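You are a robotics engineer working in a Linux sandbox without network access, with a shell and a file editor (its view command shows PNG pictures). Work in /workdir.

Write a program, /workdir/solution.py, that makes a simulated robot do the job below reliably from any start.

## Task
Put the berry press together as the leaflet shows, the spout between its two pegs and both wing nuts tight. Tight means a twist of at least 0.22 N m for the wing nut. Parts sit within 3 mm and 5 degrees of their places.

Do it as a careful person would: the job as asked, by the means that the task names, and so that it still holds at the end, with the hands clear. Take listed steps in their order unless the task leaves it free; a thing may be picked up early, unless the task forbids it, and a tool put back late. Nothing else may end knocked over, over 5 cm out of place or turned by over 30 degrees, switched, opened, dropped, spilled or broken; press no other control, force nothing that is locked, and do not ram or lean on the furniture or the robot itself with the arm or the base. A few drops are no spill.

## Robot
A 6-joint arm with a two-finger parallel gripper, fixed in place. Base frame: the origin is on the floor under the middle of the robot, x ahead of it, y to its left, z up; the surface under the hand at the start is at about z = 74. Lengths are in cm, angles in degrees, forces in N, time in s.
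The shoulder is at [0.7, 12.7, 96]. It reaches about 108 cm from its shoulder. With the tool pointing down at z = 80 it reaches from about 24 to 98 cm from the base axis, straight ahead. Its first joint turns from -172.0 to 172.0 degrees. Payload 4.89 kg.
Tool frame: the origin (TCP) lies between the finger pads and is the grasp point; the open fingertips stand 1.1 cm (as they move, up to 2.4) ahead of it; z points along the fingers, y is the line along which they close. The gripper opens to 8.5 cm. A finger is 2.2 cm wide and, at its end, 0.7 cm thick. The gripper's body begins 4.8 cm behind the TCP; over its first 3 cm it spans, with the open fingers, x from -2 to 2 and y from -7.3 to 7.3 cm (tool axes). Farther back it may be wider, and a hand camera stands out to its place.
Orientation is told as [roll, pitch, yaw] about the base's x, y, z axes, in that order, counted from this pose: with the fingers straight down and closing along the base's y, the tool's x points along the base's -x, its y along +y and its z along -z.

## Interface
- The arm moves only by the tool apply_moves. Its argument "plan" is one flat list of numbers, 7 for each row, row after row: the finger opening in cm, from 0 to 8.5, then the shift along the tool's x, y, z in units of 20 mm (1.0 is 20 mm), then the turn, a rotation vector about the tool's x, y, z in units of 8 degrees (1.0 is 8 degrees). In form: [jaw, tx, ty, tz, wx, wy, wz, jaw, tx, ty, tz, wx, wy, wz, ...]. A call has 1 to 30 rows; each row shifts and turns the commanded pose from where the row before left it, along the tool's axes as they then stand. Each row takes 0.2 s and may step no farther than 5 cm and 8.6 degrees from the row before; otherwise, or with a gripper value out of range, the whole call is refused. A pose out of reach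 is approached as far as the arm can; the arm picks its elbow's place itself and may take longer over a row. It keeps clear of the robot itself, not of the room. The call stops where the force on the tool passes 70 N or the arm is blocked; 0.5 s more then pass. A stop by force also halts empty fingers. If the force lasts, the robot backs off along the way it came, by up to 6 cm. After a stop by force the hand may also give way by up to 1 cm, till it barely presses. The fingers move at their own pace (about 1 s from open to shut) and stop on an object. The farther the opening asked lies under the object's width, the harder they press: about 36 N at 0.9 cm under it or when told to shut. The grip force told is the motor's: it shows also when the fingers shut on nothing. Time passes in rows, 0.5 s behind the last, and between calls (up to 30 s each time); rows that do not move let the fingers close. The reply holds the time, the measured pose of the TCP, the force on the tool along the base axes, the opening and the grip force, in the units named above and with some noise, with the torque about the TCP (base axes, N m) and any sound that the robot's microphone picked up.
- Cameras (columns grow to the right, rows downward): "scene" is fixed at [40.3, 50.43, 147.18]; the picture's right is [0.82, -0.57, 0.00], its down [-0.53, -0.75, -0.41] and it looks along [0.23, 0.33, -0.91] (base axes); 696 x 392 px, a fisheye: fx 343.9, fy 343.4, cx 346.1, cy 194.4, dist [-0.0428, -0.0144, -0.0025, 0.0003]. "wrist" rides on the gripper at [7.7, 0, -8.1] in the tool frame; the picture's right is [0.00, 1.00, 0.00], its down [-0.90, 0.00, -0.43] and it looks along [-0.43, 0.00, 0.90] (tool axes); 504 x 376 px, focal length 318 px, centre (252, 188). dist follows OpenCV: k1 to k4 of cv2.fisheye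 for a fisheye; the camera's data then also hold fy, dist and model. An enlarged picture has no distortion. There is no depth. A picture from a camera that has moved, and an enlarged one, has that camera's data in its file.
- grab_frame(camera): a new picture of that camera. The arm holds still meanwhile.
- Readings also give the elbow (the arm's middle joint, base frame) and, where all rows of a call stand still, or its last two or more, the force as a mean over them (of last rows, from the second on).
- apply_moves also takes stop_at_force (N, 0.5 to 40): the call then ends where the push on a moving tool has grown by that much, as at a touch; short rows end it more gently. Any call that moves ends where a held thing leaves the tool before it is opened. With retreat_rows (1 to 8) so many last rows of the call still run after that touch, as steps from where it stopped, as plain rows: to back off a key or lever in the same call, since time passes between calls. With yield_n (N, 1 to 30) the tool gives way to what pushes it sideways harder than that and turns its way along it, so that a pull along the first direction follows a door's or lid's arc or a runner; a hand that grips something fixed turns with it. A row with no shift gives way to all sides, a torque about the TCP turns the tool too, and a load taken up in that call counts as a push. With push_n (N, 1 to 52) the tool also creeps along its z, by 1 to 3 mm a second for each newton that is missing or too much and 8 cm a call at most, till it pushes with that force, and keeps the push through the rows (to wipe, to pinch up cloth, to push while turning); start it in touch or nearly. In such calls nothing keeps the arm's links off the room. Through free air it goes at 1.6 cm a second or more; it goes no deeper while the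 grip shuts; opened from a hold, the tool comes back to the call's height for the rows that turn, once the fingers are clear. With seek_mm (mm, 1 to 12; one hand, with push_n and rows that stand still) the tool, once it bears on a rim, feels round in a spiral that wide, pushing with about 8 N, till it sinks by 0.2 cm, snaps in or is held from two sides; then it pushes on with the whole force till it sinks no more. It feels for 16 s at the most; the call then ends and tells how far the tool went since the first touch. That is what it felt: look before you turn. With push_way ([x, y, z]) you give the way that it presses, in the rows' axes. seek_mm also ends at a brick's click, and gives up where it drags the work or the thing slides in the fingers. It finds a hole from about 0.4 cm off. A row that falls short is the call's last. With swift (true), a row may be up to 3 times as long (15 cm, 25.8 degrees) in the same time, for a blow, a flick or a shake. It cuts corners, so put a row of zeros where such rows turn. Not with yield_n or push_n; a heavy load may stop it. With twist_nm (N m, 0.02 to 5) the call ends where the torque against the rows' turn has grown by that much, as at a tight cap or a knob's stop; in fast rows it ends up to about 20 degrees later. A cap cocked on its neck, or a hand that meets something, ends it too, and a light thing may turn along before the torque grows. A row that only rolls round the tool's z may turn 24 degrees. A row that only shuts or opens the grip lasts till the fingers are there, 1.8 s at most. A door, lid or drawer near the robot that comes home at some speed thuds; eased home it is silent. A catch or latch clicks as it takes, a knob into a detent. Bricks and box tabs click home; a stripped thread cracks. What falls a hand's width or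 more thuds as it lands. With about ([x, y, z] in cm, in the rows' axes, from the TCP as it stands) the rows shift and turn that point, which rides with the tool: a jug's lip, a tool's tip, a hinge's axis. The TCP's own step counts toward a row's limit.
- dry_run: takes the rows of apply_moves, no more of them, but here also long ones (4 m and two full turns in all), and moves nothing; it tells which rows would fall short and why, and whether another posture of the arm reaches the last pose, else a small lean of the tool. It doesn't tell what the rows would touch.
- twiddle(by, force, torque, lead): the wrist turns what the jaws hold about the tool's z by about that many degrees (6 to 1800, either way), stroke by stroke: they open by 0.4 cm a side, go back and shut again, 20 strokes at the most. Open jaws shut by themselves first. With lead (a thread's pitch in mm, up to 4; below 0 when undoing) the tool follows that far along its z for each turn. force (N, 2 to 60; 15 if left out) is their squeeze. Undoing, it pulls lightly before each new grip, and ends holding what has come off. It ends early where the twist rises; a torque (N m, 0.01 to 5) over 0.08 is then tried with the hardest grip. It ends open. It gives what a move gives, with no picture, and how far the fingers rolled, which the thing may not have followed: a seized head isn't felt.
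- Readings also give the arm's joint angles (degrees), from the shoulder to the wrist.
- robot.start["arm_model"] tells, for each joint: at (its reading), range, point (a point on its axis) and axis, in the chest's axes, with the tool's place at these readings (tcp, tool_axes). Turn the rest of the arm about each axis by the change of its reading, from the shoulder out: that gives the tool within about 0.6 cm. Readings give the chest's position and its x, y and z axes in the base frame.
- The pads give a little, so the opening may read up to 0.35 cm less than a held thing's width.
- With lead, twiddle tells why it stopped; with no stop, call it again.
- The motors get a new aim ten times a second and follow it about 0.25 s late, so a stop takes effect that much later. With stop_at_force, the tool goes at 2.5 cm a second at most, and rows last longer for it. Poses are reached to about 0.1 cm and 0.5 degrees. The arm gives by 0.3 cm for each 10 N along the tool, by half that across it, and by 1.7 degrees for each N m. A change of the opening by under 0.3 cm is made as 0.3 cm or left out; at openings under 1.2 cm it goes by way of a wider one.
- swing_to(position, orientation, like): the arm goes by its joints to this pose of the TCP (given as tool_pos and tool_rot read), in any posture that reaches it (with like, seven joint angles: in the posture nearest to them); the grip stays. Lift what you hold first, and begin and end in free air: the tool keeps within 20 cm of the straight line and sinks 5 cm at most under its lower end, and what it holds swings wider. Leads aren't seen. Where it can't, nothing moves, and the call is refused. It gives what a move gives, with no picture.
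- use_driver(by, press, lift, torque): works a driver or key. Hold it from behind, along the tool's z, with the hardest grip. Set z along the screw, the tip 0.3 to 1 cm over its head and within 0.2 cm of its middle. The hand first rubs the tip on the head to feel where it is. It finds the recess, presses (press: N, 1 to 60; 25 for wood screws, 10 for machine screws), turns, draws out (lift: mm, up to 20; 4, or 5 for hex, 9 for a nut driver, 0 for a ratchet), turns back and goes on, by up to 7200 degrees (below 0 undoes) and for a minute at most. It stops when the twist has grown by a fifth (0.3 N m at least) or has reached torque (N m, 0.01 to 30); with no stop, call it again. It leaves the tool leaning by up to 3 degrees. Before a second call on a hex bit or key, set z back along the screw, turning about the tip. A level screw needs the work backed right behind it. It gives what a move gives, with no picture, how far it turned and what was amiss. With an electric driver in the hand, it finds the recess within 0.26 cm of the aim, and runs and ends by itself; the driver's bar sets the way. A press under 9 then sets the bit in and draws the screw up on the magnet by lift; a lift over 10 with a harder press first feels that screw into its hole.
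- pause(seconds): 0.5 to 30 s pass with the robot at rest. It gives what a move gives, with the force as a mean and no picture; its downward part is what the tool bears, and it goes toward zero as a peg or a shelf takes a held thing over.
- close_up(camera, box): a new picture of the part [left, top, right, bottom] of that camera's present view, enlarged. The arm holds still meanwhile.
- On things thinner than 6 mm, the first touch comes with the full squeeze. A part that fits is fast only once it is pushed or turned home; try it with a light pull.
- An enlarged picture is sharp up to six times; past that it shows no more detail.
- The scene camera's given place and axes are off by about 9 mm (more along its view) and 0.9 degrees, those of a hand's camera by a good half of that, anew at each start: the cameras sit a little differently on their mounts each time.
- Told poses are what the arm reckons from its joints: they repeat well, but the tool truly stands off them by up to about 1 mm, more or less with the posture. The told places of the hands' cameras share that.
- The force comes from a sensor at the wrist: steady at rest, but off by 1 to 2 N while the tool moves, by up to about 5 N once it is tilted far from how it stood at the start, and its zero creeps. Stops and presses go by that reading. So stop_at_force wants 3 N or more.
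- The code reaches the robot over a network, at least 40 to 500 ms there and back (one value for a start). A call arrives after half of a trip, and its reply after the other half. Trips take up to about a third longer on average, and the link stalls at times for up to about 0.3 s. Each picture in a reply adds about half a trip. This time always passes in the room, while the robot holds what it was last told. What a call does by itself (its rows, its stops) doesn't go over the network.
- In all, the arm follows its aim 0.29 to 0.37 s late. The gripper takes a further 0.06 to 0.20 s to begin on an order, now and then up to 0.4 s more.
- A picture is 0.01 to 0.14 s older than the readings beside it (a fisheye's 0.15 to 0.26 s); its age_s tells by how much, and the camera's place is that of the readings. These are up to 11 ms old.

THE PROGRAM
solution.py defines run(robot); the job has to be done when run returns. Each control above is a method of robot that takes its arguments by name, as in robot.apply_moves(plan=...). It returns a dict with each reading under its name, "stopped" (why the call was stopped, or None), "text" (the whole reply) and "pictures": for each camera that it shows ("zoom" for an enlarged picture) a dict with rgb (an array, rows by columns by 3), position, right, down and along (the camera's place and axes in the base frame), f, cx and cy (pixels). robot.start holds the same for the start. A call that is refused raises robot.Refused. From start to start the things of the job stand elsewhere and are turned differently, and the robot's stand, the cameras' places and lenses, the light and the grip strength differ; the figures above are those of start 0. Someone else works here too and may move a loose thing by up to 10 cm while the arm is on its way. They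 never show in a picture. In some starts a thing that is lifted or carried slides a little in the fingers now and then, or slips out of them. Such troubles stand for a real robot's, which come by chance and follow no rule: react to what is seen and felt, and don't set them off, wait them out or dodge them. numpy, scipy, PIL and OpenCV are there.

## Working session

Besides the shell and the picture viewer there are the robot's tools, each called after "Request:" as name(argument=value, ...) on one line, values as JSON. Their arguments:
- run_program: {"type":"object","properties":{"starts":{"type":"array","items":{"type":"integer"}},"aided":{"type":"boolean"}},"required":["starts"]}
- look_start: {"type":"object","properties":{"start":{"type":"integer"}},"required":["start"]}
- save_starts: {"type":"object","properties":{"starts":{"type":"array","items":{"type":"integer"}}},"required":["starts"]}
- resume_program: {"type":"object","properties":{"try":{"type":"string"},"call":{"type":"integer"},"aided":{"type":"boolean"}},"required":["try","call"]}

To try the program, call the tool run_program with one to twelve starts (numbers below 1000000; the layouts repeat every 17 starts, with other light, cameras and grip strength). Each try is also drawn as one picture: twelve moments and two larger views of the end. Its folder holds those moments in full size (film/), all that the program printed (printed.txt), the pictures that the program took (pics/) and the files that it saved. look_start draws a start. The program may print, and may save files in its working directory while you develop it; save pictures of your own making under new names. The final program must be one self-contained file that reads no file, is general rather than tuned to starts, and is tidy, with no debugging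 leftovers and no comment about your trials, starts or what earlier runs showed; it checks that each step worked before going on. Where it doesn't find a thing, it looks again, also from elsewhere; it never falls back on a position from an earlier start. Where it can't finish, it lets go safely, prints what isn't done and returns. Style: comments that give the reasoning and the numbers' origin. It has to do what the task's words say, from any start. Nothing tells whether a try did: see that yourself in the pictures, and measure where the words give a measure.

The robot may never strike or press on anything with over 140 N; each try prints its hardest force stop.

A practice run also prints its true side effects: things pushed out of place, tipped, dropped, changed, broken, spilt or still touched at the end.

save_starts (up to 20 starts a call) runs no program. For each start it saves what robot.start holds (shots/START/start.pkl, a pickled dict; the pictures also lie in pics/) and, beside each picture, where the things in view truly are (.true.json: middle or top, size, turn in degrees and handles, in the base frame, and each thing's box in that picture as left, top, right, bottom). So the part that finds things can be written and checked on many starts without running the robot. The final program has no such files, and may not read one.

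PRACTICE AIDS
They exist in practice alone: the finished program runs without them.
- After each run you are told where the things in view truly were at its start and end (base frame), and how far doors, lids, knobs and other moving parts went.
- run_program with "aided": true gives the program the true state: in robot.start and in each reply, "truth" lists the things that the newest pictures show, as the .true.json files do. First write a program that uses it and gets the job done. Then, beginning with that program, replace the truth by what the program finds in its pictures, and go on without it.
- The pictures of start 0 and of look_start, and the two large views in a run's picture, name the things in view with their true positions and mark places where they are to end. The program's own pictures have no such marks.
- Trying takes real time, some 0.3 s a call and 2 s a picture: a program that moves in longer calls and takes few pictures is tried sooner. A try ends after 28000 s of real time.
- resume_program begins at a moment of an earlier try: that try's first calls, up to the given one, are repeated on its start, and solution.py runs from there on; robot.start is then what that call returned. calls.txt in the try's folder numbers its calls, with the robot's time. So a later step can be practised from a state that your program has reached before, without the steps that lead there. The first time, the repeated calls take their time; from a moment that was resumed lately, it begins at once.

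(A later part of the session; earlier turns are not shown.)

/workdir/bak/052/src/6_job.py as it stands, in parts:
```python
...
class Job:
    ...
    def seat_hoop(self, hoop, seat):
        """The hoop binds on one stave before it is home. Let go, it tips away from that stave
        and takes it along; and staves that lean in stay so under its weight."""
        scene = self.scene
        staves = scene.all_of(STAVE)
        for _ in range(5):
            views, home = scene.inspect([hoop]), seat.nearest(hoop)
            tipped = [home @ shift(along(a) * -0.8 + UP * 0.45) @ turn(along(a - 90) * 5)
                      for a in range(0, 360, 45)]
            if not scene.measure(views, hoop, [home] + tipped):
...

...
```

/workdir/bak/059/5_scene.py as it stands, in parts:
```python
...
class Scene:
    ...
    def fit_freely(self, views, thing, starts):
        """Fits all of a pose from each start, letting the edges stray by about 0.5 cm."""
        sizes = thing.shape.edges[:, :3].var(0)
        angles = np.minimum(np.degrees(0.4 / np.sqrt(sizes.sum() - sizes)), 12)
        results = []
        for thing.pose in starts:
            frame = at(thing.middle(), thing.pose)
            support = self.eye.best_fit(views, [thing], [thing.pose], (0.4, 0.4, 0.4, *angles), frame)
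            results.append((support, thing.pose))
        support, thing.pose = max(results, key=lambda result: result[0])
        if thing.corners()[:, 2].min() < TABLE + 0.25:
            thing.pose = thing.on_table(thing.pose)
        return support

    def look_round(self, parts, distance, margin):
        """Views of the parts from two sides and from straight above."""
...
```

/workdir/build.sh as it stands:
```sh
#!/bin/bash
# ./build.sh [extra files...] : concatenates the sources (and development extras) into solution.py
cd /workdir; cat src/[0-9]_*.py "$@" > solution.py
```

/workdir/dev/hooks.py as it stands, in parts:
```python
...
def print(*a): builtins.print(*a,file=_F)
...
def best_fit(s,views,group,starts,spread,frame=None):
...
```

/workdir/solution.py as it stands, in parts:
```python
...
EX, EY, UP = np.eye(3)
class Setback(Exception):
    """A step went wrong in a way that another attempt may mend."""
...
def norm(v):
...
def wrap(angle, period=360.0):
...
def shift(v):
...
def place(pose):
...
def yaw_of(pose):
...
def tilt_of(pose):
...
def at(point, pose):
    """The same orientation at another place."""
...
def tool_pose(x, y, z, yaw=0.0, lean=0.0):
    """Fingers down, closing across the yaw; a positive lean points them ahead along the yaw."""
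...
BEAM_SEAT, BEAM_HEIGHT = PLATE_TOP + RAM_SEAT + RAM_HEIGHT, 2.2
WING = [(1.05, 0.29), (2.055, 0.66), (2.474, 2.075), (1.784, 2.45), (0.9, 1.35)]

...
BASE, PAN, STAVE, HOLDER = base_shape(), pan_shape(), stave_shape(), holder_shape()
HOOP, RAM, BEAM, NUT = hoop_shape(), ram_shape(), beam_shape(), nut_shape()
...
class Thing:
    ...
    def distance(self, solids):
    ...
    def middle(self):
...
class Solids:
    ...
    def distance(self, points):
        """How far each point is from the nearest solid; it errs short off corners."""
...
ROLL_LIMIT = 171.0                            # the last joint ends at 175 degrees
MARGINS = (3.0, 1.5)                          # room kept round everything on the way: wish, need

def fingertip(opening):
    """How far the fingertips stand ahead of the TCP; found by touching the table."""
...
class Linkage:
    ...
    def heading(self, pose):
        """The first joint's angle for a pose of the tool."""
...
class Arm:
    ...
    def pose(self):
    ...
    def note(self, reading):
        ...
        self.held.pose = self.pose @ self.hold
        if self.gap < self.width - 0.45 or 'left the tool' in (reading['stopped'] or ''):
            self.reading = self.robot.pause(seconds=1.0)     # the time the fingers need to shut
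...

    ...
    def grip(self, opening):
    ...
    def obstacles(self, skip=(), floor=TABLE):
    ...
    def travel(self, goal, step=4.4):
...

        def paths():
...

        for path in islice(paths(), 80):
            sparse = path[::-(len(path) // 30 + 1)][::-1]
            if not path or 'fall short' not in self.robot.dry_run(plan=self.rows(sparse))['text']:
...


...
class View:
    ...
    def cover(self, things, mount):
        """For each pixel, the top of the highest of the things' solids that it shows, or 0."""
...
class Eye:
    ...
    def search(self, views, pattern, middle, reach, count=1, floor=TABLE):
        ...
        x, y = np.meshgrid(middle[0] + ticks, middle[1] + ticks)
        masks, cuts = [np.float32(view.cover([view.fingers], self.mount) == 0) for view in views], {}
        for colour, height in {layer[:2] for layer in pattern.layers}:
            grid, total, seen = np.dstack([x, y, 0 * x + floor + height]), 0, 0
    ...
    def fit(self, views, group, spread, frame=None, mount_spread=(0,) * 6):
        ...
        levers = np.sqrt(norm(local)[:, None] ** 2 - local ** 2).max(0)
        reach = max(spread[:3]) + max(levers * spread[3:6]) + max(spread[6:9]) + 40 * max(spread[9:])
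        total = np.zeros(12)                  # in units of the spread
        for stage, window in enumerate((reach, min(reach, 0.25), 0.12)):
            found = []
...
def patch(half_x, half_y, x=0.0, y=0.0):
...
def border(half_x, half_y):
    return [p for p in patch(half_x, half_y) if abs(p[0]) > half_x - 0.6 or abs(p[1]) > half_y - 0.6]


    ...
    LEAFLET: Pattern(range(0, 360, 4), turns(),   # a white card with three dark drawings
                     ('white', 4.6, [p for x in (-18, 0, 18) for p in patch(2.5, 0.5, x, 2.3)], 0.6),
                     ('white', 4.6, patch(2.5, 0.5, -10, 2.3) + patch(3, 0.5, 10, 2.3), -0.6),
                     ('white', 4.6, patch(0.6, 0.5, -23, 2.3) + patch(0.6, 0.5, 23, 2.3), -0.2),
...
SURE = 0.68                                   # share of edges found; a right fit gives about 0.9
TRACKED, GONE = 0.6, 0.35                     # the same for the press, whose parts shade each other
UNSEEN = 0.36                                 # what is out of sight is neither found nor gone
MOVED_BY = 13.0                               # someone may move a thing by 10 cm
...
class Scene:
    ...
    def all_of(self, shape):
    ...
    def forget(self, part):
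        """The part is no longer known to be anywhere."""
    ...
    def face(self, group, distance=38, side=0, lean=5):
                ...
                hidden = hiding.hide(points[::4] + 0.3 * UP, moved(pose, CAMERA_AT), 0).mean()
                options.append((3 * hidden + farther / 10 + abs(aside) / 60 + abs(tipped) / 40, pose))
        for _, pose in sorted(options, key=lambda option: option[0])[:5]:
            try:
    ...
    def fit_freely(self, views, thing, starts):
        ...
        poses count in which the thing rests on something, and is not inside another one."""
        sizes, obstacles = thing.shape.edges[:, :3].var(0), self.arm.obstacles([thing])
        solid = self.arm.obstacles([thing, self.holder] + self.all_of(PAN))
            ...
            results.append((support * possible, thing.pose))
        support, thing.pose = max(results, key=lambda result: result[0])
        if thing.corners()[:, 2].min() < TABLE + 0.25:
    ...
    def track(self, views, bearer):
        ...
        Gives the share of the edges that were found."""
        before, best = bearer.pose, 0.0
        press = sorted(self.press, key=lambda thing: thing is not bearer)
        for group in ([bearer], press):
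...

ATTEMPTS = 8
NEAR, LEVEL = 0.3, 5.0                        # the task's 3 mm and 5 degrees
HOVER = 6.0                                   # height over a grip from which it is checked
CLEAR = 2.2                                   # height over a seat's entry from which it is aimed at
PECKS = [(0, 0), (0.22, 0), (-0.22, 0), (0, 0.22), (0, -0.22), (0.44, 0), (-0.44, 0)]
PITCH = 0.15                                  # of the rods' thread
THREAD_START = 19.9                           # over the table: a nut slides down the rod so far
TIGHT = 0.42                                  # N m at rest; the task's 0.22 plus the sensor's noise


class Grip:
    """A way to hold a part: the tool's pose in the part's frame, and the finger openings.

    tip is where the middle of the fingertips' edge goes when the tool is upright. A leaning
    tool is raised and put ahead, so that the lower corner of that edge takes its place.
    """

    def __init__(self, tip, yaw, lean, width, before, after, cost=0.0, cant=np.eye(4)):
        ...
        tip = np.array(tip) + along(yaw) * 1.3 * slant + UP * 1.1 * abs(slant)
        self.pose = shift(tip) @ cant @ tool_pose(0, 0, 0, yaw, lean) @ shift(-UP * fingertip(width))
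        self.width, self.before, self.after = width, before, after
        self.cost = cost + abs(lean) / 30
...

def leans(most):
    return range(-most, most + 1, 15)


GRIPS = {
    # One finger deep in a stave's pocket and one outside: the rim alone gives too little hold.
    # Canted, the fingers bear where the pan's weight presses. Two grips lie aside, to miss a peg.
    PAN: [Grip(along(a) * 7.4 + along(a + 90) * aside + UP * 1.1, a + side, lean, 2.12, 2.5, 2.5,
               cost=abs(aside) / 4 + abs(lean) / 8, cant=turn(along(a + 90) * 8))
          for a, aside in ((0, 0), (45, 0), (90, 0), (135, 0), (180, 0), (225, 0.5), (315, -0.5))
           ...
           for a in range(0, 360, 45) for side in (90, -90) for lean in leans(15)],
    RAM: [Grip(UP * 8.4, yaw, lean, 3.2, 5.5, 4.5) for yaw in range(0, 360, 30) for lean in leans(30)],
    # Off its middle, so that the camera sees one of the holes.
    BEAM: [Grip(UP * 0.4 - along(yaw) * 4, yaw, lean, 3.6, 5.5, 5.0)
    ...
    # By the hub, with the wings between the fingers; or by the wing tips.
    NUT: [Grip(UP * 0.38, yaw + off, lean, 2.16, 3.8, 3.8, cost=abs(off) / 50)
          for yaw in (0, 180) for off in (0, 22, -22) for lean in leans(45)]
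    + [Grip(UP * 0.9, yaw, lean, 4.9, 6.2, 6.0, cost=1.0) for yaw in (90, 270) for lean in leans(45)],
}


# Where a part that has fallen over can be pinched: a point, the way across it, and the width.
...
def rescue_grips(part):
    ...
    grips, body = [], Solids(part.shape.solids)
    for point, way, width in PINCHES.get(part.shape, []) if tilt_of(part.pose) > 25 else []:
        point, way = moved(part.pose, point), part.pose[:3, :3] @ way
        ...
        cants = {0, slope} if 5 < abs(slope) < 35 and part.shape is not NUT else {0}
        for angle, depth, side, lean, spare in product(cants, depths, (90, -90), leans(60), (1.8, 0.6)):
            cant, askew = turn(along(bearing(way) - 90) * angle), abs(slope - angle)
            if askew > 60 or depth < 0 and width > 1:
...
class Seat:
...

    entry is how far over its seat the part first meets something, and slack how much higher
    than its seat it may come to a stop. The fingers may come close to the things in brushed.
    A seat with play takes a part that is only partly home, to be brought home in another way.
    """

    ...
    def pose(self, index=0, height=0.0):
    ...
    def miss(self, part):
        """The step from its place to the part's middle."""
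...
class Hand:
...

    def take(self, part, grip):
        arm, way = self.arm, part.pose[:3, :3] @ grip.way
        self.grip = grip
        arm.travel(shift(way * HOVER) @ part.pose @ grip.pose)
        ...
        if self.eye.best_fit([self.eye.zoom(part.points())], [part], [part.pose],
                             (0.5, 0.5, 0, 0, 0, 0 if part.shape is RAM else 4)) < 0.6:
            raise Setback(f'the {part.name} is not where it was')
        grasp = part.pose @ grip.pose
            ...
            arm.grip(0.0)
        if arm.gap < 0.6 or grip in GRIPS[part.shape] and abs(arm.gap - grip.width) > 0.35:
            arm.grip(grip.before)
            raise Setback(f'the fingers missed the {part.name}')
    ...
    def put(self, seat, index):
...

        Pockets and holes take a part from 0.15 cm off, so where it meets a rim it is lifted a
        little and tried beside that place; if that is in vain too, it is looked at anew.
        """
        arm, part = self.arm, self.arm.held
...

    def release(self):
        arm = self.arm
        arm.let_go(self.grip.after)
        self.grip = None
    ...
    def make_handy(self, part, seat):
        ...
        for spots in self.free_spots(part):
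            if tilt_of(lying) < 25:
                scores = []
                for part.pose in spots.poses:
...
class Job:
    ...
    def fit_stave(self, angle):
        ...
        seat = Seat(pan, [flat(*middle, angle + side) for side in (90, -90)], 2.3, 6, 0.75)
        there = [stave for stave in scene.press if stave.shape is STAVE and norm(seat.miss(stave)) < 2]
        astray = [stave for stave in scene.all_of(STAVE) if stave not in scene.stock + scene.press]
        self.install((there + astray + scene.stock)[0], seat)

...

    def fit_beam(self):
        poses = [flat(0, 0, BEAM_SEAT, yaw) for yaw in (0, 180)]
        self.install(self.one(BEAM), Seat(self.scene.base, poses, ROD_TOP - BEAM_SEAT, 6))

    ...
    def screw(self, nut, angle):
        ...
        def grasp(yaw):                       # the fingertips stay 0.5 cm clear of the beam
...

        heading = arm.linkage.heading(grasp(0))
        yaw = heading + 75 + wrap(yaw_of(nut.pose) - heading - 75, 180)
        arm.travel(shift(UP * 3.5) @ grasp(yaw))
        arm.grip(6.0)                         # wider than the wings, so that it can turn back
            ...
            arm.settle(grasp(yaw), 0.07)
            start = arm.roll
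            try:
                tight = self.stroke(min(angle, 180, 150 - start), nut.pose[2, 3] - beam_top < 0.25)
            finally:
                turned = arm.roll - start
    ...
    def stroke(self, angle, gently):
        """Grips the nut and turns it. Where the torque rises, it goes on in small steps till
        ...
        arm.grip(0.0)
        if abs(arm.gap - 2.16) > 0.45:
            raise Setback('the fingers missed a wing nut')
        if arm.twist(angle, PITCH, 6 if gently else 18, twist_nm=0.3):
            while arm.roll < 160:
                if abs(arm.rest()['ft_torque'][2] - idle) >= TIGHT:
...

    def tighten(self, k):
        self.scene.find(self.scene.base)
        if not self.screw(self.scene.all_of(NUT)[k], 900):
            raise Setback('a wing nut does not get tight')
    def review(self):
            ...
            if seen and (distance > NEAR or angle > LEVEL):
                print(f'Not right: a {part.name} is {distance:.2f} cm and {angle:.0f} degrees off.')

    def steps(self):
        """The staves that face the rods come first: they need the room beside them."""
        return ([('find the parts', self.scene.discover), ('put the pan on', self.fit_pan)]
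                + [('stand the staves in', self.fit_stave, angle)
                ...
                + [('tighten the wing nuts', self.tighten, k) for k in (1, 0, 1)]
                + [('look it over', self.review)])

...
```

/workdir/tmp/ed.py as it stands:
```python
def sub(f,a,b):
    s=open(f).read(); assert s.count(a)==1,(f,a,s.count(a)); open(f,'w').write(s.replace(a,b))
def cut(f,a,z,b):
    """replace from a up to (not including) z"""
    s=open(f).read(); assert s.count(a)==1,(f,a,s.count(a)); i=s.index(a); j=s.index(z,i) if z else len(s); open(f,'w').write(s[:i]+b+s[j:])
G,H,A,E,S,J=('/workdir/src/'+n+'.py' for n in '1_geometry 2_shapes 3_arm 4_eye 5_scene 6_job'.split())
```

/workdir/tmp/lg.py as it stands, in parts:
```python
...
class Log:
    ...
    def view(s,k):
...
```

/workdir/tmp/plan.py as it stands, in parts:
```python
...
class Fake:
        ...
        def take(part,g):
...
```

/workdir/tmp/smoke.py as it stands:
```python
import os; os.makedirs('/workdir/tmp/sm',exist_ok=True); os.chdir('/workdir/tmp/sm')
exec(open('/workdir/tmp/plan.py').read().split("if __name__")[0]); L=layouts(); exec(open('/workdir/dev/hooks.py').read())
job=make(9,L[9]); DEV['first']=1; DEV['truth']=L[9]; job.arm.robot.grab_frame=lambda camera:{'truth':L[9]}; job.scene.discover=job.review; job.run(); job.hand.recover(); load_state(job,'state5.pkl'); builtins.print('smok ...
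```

```bash
cd /workdir/tmp && python3 - <<'E'
from ed import *
sub(J,'''ATTEMPTS = 8
''','''ATTEMPTS = 8                                  # for each step; a part can slip several times over
''')
sub(J,'''PECKS = [(0, 0), (0.22, 0), (-0.22, 0), (0, 0.22), (0, -0.22), (0.44, 0), (-0.44, 0)]
PITCH = 0.15                                  # of the rods' thread
''','''PITCH = 0.15                                  # how far a nut sinks in one turn
''')
sub(J,'''plus the sensor's noise
''','''plus the sensor's noise

# Places to try beside a seat. Each catches a part from 0.15 cm off, so they overlap.
PECKS = [(0, 0), (0.22, 0), (-0.22, 0), (0, 0.22), (0, -0.22), (0.44, 0), (-0.44, 0)]
''')
sub(J,'''    tool is raised and put ahead, so that the lower corner of that edge takes its place.
''','''    tool is raised and put ahead, so that the lower corner of that edge takes its place.
    width is the part's; before and after are the openings for coming and for letting go.
''')
sub(J,'''        self.pose = shift(tip) @ cant @ tool_pose(0, 0, 0, yaw, lean) @ shift(-UP * fingertip(width))
''','''        self.pose = at(tip, cant @ tool_pose(0, 0, 0, yaw, lean)) @ shift(-UP * fingertip(width))
''')
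sub(J,'''def leans(most):
    return''','''def leans(most):
    """A leaning tool reaches farther, and past what stands in the way."""
    return''')
sub(J,'''    RAM: [Grip(UP * 8.4, yaw, lean, 3.2, 5.5, 4.5) for yaw in range(0, 360, 30) for lean in leans(30)],
''','''    # By its stem, with the whole length of the pads.
    RAM: [Grip(UP * 8.4, yaw, lean, 3.2, 5.5, 4.5)
          for yaw in range(0, 360, 30) for lean in leans(30)],
''')
sub(J,'''    NUT: [Grip(UP * 0.38, yaw + off, lean, 2.16, 3.8, 3.8, cost=abs(off) / 50)
          for yaw in (0, 180) for off in (0, 22, -22) for lean in leans(45)]
    + [Grip(UP * 0.9, yaw, lean, 4.9, 6.2, 6.0, cost=1.0) for yaw in (90, 270) for lean in leans(45)],
}

''','''    NUT: [*(Grip(UP * 0.38, yaw + off, lean, HUB_WIDTH, 3.8, 3.8, cost=abs(off) / 50)
            for yaw in (0, 180) for off in (0, 22, -22) for lean in leans(45)),
          *(Grip(UP * 0.9, yaw, lean, 4.9, 6.2, 6.0, cost=1.0)
            for yaw in (90, 270) for lean in leans(45))],
}
''')
sub(J,"if abs(arm.gap - 2.16) > 0.45:","if abs(arm.gap - HUB_WIDTH) > 0.45:")
sub(J,'''        for angle, depth, side, lean, spare in product(cants, depths, (90, -90), leans(60), (1.8, 0.6)):
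''','''        spares = (1.8, 0.6)                   # of the opening; the narrow one fits beside a wall
        for angle, depth, side, lean, spare in product(cants, depths, (90, -90), leans(60), spares):
''')
sub(J,'''    entry is how far over its seat the part first meets something, and slack how much higher
    than its seat it may come to a stop. The fingers may come close to the things in brushed.
    A seat with play takes a part that is only partly home, to be brought home in another way.
''','''    entry is how far over its seat the part first meets something, force the push (N) that tells
    a stop, and slack how much higher than its seat it may stop. The fingers may come close to
    the things in brushed. A seat with play takes a part that is that far aside and only partly
    home, to be brought home in another way.
''')
sub(J,'''    def take(self, part, grip):
''','''    def take(self, part, grip):
        """Checks the part's place from close by, comes down by feel, grips it and lifts it."""
''')
sub(J,'''0 if part.shape is RAM else 4)) < 0.6:
''','''0 if part.shape is RAM else 4)) < TRACKED:
            if part in self.scene.stock:      # from now on it is looked for apart from its holder
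                self.scene.forget(part)
''')
sub(J,'''        if arm.gap < 0.6 or grip in GRIPS[part.shape] and abs(arm.gap - grip.width) > 0.35:
''','''        if arm.gap < 0.6 or grip in GRIPS[part.shape] and abs(arm.gap - grip.width) > PADS_GIVE:
''')
sub(A,'''MARGINS = ''','''PADS_GIVE = 0.35                              # the opening may read this much under a part's width
MARGINS = ''')
sub(A,"if self.gap < self.width - 0.45 or","if self.gap < self.width - PADS_GIVE - 0.1 or")
sub(J,"if abs(arm.gap - HUB_WIDTH) > 0.45:","if abs(arm.gap - HUB_WIDTH) > PADS_GIVE + 0.1:")
sub(J,'''        Pockets and holes take a part from 0.15 cm off, so where it meets a rim it is lifted a
        little and tried beside that place; if that is in vain too, it is looked at anew.
''','''        Where it meets a rim, it is lifted a little and tried beside that place; if that is in
        vain too, it is looked at anew.
''')
sub(J,'''    def release(self):
''','''    def release(self):
        """Opens just enough, and takes the fingers up past the part's top."""
''')
sub(J,'''            if tilt_of(lying) < 25:
''','''            if tilt_of(lying) < FALLEN:       # only spots from which it gets to its seat will do
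''')
sub(J,"if tilt_of(part.pose) > 25 else []:","if tilt_of(part.pose) > FALLEN else []:")
sub(J,'''HOVER = 6.0 ''','''FALLEN = 25.0                                 # up to this tilt, the usual grips take a part
HOVER = 6.0 ''')
sub(J,'''        there = [stave for stave in scene.press if stave.shape is STAVE and norm(seat.miss(stave)) < 2]
        astray = [stave for stave in scene.all_of(STAVE) if stave not in scene.stock + scene.press]
''','''        staves = scene.all_of(STAVE)
        there = [stave for stave in staves if stave in scene.press and norm(seat.miss(stave)) < 2]
        astray = [stave for stave in staves if stave not in scene.stock + scene.press]
''')
sub(J,'''    def fit_beam(self):
''','''    def fit_beam(self):
        """Its two holes go over the rods, and it comes to rest on the ram."""
''')
sub(J,'''        heading = arm.linkage.heading(grasp(0))
        yaw = heading + 75 + wrap(yaw_of(nut.pose) - heading - 75, 180)
''','''        wound_back = arm.linkage.heading(grasp(0)) + 75     # leaves the last joint half a turn
        yaw = wound_back + wrap(yaw_of(nut.pose) - wound_back, 180)
''')
sub(J,"            while arm.roll < 160:","            while arm.roll < ROLL_LIMIT - 11:")
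sub(J,'''                tight = self.stroke(min(angle, 180, 150 - start), nut.pose[2, 3] - beam_top < 0.25)
''','''                tight = self.stroke(min(angle, 180, room), nut.pose[2, 3] - beam_top < 0.25)
''')
sub(J,'''            start = arm.roll
''','''            start = arm.roll
            room = ROLL_LIMIT - 21 - start    # a stop by torque comes up to 20 degrees late
''')
sub(J,'''    def tighten(self, k):
''','''    def tighten(self, k):
        """Two and a half turns take a nut further than the beam can rock."""
''')
sub(J,'''                print(f'Not right: a {part.name} is {distance:.2f} cm and {angle:.0f} degrees off.')
''','''                raise Setback(f'a {part.name} is {distance:.2f} cm and {angle:.0f} degrees off')
''')
sub(J,'''        """The staves that face the rods come first: they need the room beside them."""
''','''        """The staves that face the rods come first: they need the room beside them. The nut
        that is tightened first is tried once more after the other."""
''')
sub(J,"[('look it over', self.review)]","[('see that every part is in its place', self.review)]")
sub(H,'''WING = [''','''HUB_WIDTH = 2.16                              # of a nut, as the fingers read it
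WING = [''')
sub(S,'''                options.append((3 * hidden + farther / 10 + abs(aside) / 60 + abs(tipped) / 40, pose))
''','''                cost = 3 * hidden + farther / 10 + abs(aside) / 60 + abs(tipped) / 40
                options.append((cost, pose))
''')
cut(S,"        sizes, obstacles = thing.shape.edges","        support, thing.pose = max(results",'''        sizes = thing.shape.edges[:, :3].var(0)
        spread = (0.4, 0.4, 0.4, *np.minimum(np.degrees(0.4 / np.sqrt(sizes.sum() - sizes)), 12))
        bearers = self.arm.obstacles([thing])
        massive = self.arm.obstacles([thing, self.holder] + self.all_of(PAN))     # these have slots
        overlap = 0.25 if thing.shape is STAVE else 1.25     # a rod may pass through the others
        results = []
        for thing.pose in starts:
            frame = at(thing.middle(), thing.pose)
            support = self.eye.best_fit(views, [thing], [thing.pose], spread, frame)
            rests = thing.distance(bearers) < 0.6
            inside = massive.distance(thing.middle()[None])[0] < -overlap
            results.append((support if rests and not inside else 0.0, thing.pose))
''')
sub(S,'''TRACKED, GONE = 0.6, 0.35                     # the same for the press, whose parts shade each other
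''','''TRACKED, GONE = 0.6, 0.35                     # the same for a thing that should be where it was
''')
sub(E,'''        masks, cuts = [np.float32(view.cover([view.fingers], self.mount) == 0) for view in views], {}
''','''        masks = [np.float32(view.cover([view.fingers], self.mount) == 0) for view in views]
        cuts = {}
''')
sub(E,'''        reach = max(spread[:3]) + max(levers * spread[3:6]) + max(spread[6:9]) + 40 * max(spread[9:])
''','''        reach = max(spread[:3]) + max(levers * spread[3:6])
        reach += max(spread[6:9]) + 40 * max(spread[9:])     # the camera is about 40 cm away
''')
sub(E,'''    return [p for p in patch(half_x, half_y) if abs(p[0]) > half_x - 0.6 or abs(p[1]) > half_y - 0.6]
''','''    return [(x, y) for x, y in patch(half_x, half_y) if min(half_x - abs(x), half_y - abs(y)) < 0.6]
''')
sub(E,'''                     ('white', 4.6, [p for x in (-18, 0, 18) for p in patch(2.5, 0.5, x, 2.3)], 0.6),
''','''                     *(('white', 4.6, patch(2.5, 0.5, x, 2.3), 0.2) for x in (-18, 0, 18)),
''')
sub(A,'''        for path in islice(paths(), 80):
''','''        for path in islice(paths(), 80):      # only the robot knows where its own body is
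''')
E
cd ..; ./build.sh; awk 'length > 100 {print FILENAME": "FNR": "$0}' src/*.py; python3 -m pyflakes solution.py 2>&1 | head; grep -n -i "trial\|earlier run\|start [0-9]\|debug\|truth" solution.py; ./build.sh dev/hooks.py && python3 tmp/smoke.py | tail -1; (time python3 tmp/plan.py) 2>&1 | tail -25 | cut -c1-200
```

```text
src/5_scene.py: 255:             best = max(best, self.eye.best_fit(views, group, [before], (0.45, 0.45, 0.15, 0, 0, 1.5)))
python3.13: No module named pyflakes
847:        Many random poses start at points on which the views agree, and each climbs by trial.
smoke ok 4490
    pan:(2.12, 40, 0)/0.1 stave:(3.8, 9, -15)/1.2 stave:(3.8, 9, -15)/1.2 hoop:(1.3, 18, 0)/0.0 ram:(3.2, 0, 0)/0.0 beam:(3.6, 0, 0)/0.0 nut:(2.16, 0, 0)/0.0 nut:(2.16, 0, -30)/1.0 520s 10cpu
7 The press is together and both wing nuts are tight.
    pan:(2.12, 18, 0)/0.0 stave:(3.8, 9, -15)/1.2 stave:(3.8, 9, -15)/1.2 hoop:(1.3, 40, 0)/0.0 ram:(3.2, 0, 0)/0.0 beam:(3.6, 0, 0)/0.0 nut:(2.16, 18, 0)/0.0 nut:(2.16, 0, 15)/0.5 521s 11cpu
8 The press is together and both wing nuts are tight.
    pan:(2.12, 40, 0)/0.1 stave:(3.8, 9, -15)/1.2 stave:(3.8, 9, -15)/1.2 hoop:(1.3, 14, 0)/0.0 ram:(3.2, 3, 0)/0.0 beam:(3.6, 0, 0)/0.0 nut:(2.16, 0, 0)/0.0 nut:(4.9, 9, 30)/2.0 505s 11cpu
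9 The press is together and both wing nuts are tight.
    pan:(2.12, 9, 0)/0.0 pan:(2.12, 40, 0)/0.1 stave:(3.8, 9, -15)/1.2 stave:(3.8, 9, -15)/1.2 stave:(1.0, 0, -15)/0.9 hoop:(1.3, 36, 0)/0.0 ram:(3.2, 0, 0)/0.0 beam:(3.6, 0, 0)/0.0 nut:(2.16, 0, 0)/0
10 The press is together and both wing nuts are tight.
    pan:(2.12, 40, 0)/0.1 stave:(3.8, 9, -15)/1.2 stave:(3.8, 9, -15)/1.2 stave:(1.0, 0, -15)/0.9 hoop:(1.3, 0, 0)/0.0 ram:(3.2, 3, 0)/0.0 beam:(3.6, 0, 0)/0.0 nut:(2.16, 18, 15)/0.5 nut:(2.16, 0, 0)/
11 The press is together and both wing nuts are tight.
    pan:(2.12, 18, 0)/0.0 stave:(3.8, 9, -15)/1.2 stave:(3.8, 9, -15)/1.2 hoop:(1.3, 0, 0)/0.0 ram:(3.2, 6, 0)/0.0 beam:(3.6, 0, 0)/0.0 nut:(2.16, 0, 0)/0.0 nut:(2.16, 0, 15)/0.5 518s 11cpu
12 The press is together and both wing nuts are tight.
    pan:(2.12, 40, 0)/0.1 stave:(3.8, 9, -15)/1.2 stave:(3.8, 9, -15)/1.2 hoop:(1.3, 9, 0)/0.0 ram:(3.2, 0, 0)/0.0 beam:(3.6, 0, 0)/0.0 nut:(2.16, 0, 0)/0.0 nut:(2.16, 0, 0)/0.0 501s 12cpu
13 The press is together and both wing nuts are tight.
    pan:(2.12, 40, 0)/0.1 stave:(3.8, 9, -15)/1.2 stave:(3.8, 9, -15)/1.2 stave:(1.0, 0, -15)/0.9 hoop:(1.3, -4, 0)/0.0 ram:(3.2, 0, 0)/0.0 beam:(3.6, 0, 15)/0.5 nut:(2.16, 18, 15)/0.5 nut:(4.9, 9, 45
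14 The press is together and both wing nuts are tight.
    pan:(2.12, 40, 8)/1.4 stave:(3.8, 9, -15)/1.2 stave:(3.8, 9, -15)/1.2 hoop:(1.3, 22, 0)/0.0 ram:(3.2, 3, 0)/0.0 beam:(3.6, 0, 15)/0.5 nut:(2.16, 18, 0)/0.0 nut:(2.16, 2, 45)/1.9 514s 12cpu
15 The press is together and both wing nuts are tight.
    pan:(2.12, 18, 0)/0.0 stave:(3.8, 9, -15)/1.2 stave:(3.8, 9, -15)/1.2 hoop:(1.3, 14, 0)/0.0 ram:(3.2, 0, 0)/0.0 beam:(3.6, 0, 0)/0.0 nut:(2.16, 0, 0)/0.0 nut:(2.16, 18, 0)/0.0 514s 12cpu
16 The press is together and both wing nuts are tight.
    pan:(2.12, 40, 0)/0.1 stave:(3.8, 9, -15)/1.2 stave:(3.8, 9, -15)/1.2 hoop:(1.3, 36, 0)/0.0 ram:(3.2, 0, 0)/0.0 beam:(3.6, 0, 0)/0.0 nut:(2.16, 0, 0)/0.0 nut:(2.16, 0, 0)/0.0 511s 13cpu

real	3m22.423s
user	3m19.830s
sys	0m0.874s
```

```bash
cd /workdir/tmp && python3 - <<'E'
from ed import *
sub(S,'''        before, best = bearer.pose, 0.0
''','''        before, best, spread = bearer.pose, 0.0, (0.45, 0.45, 0.15, 0, 0, 1.5)
''')
sub(S,"[before], (0.45, 0.45, 0.15, 0, 0, 1.5)))","[before], spread))")
sub(E,"Many random poses start at points on which the views agree, and each climbs by trial.","Many poses begin at points on which the views agree, and each climbs by random steps.")
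E
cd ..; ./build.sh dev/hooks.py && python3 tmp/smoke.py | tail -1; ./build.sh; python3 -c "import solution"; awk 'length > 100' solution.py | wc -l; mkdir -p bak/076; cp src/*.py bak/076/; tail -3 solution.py
```

```text
smoke ok 4490
0

def run(robot):
    Job(robot).run()
```

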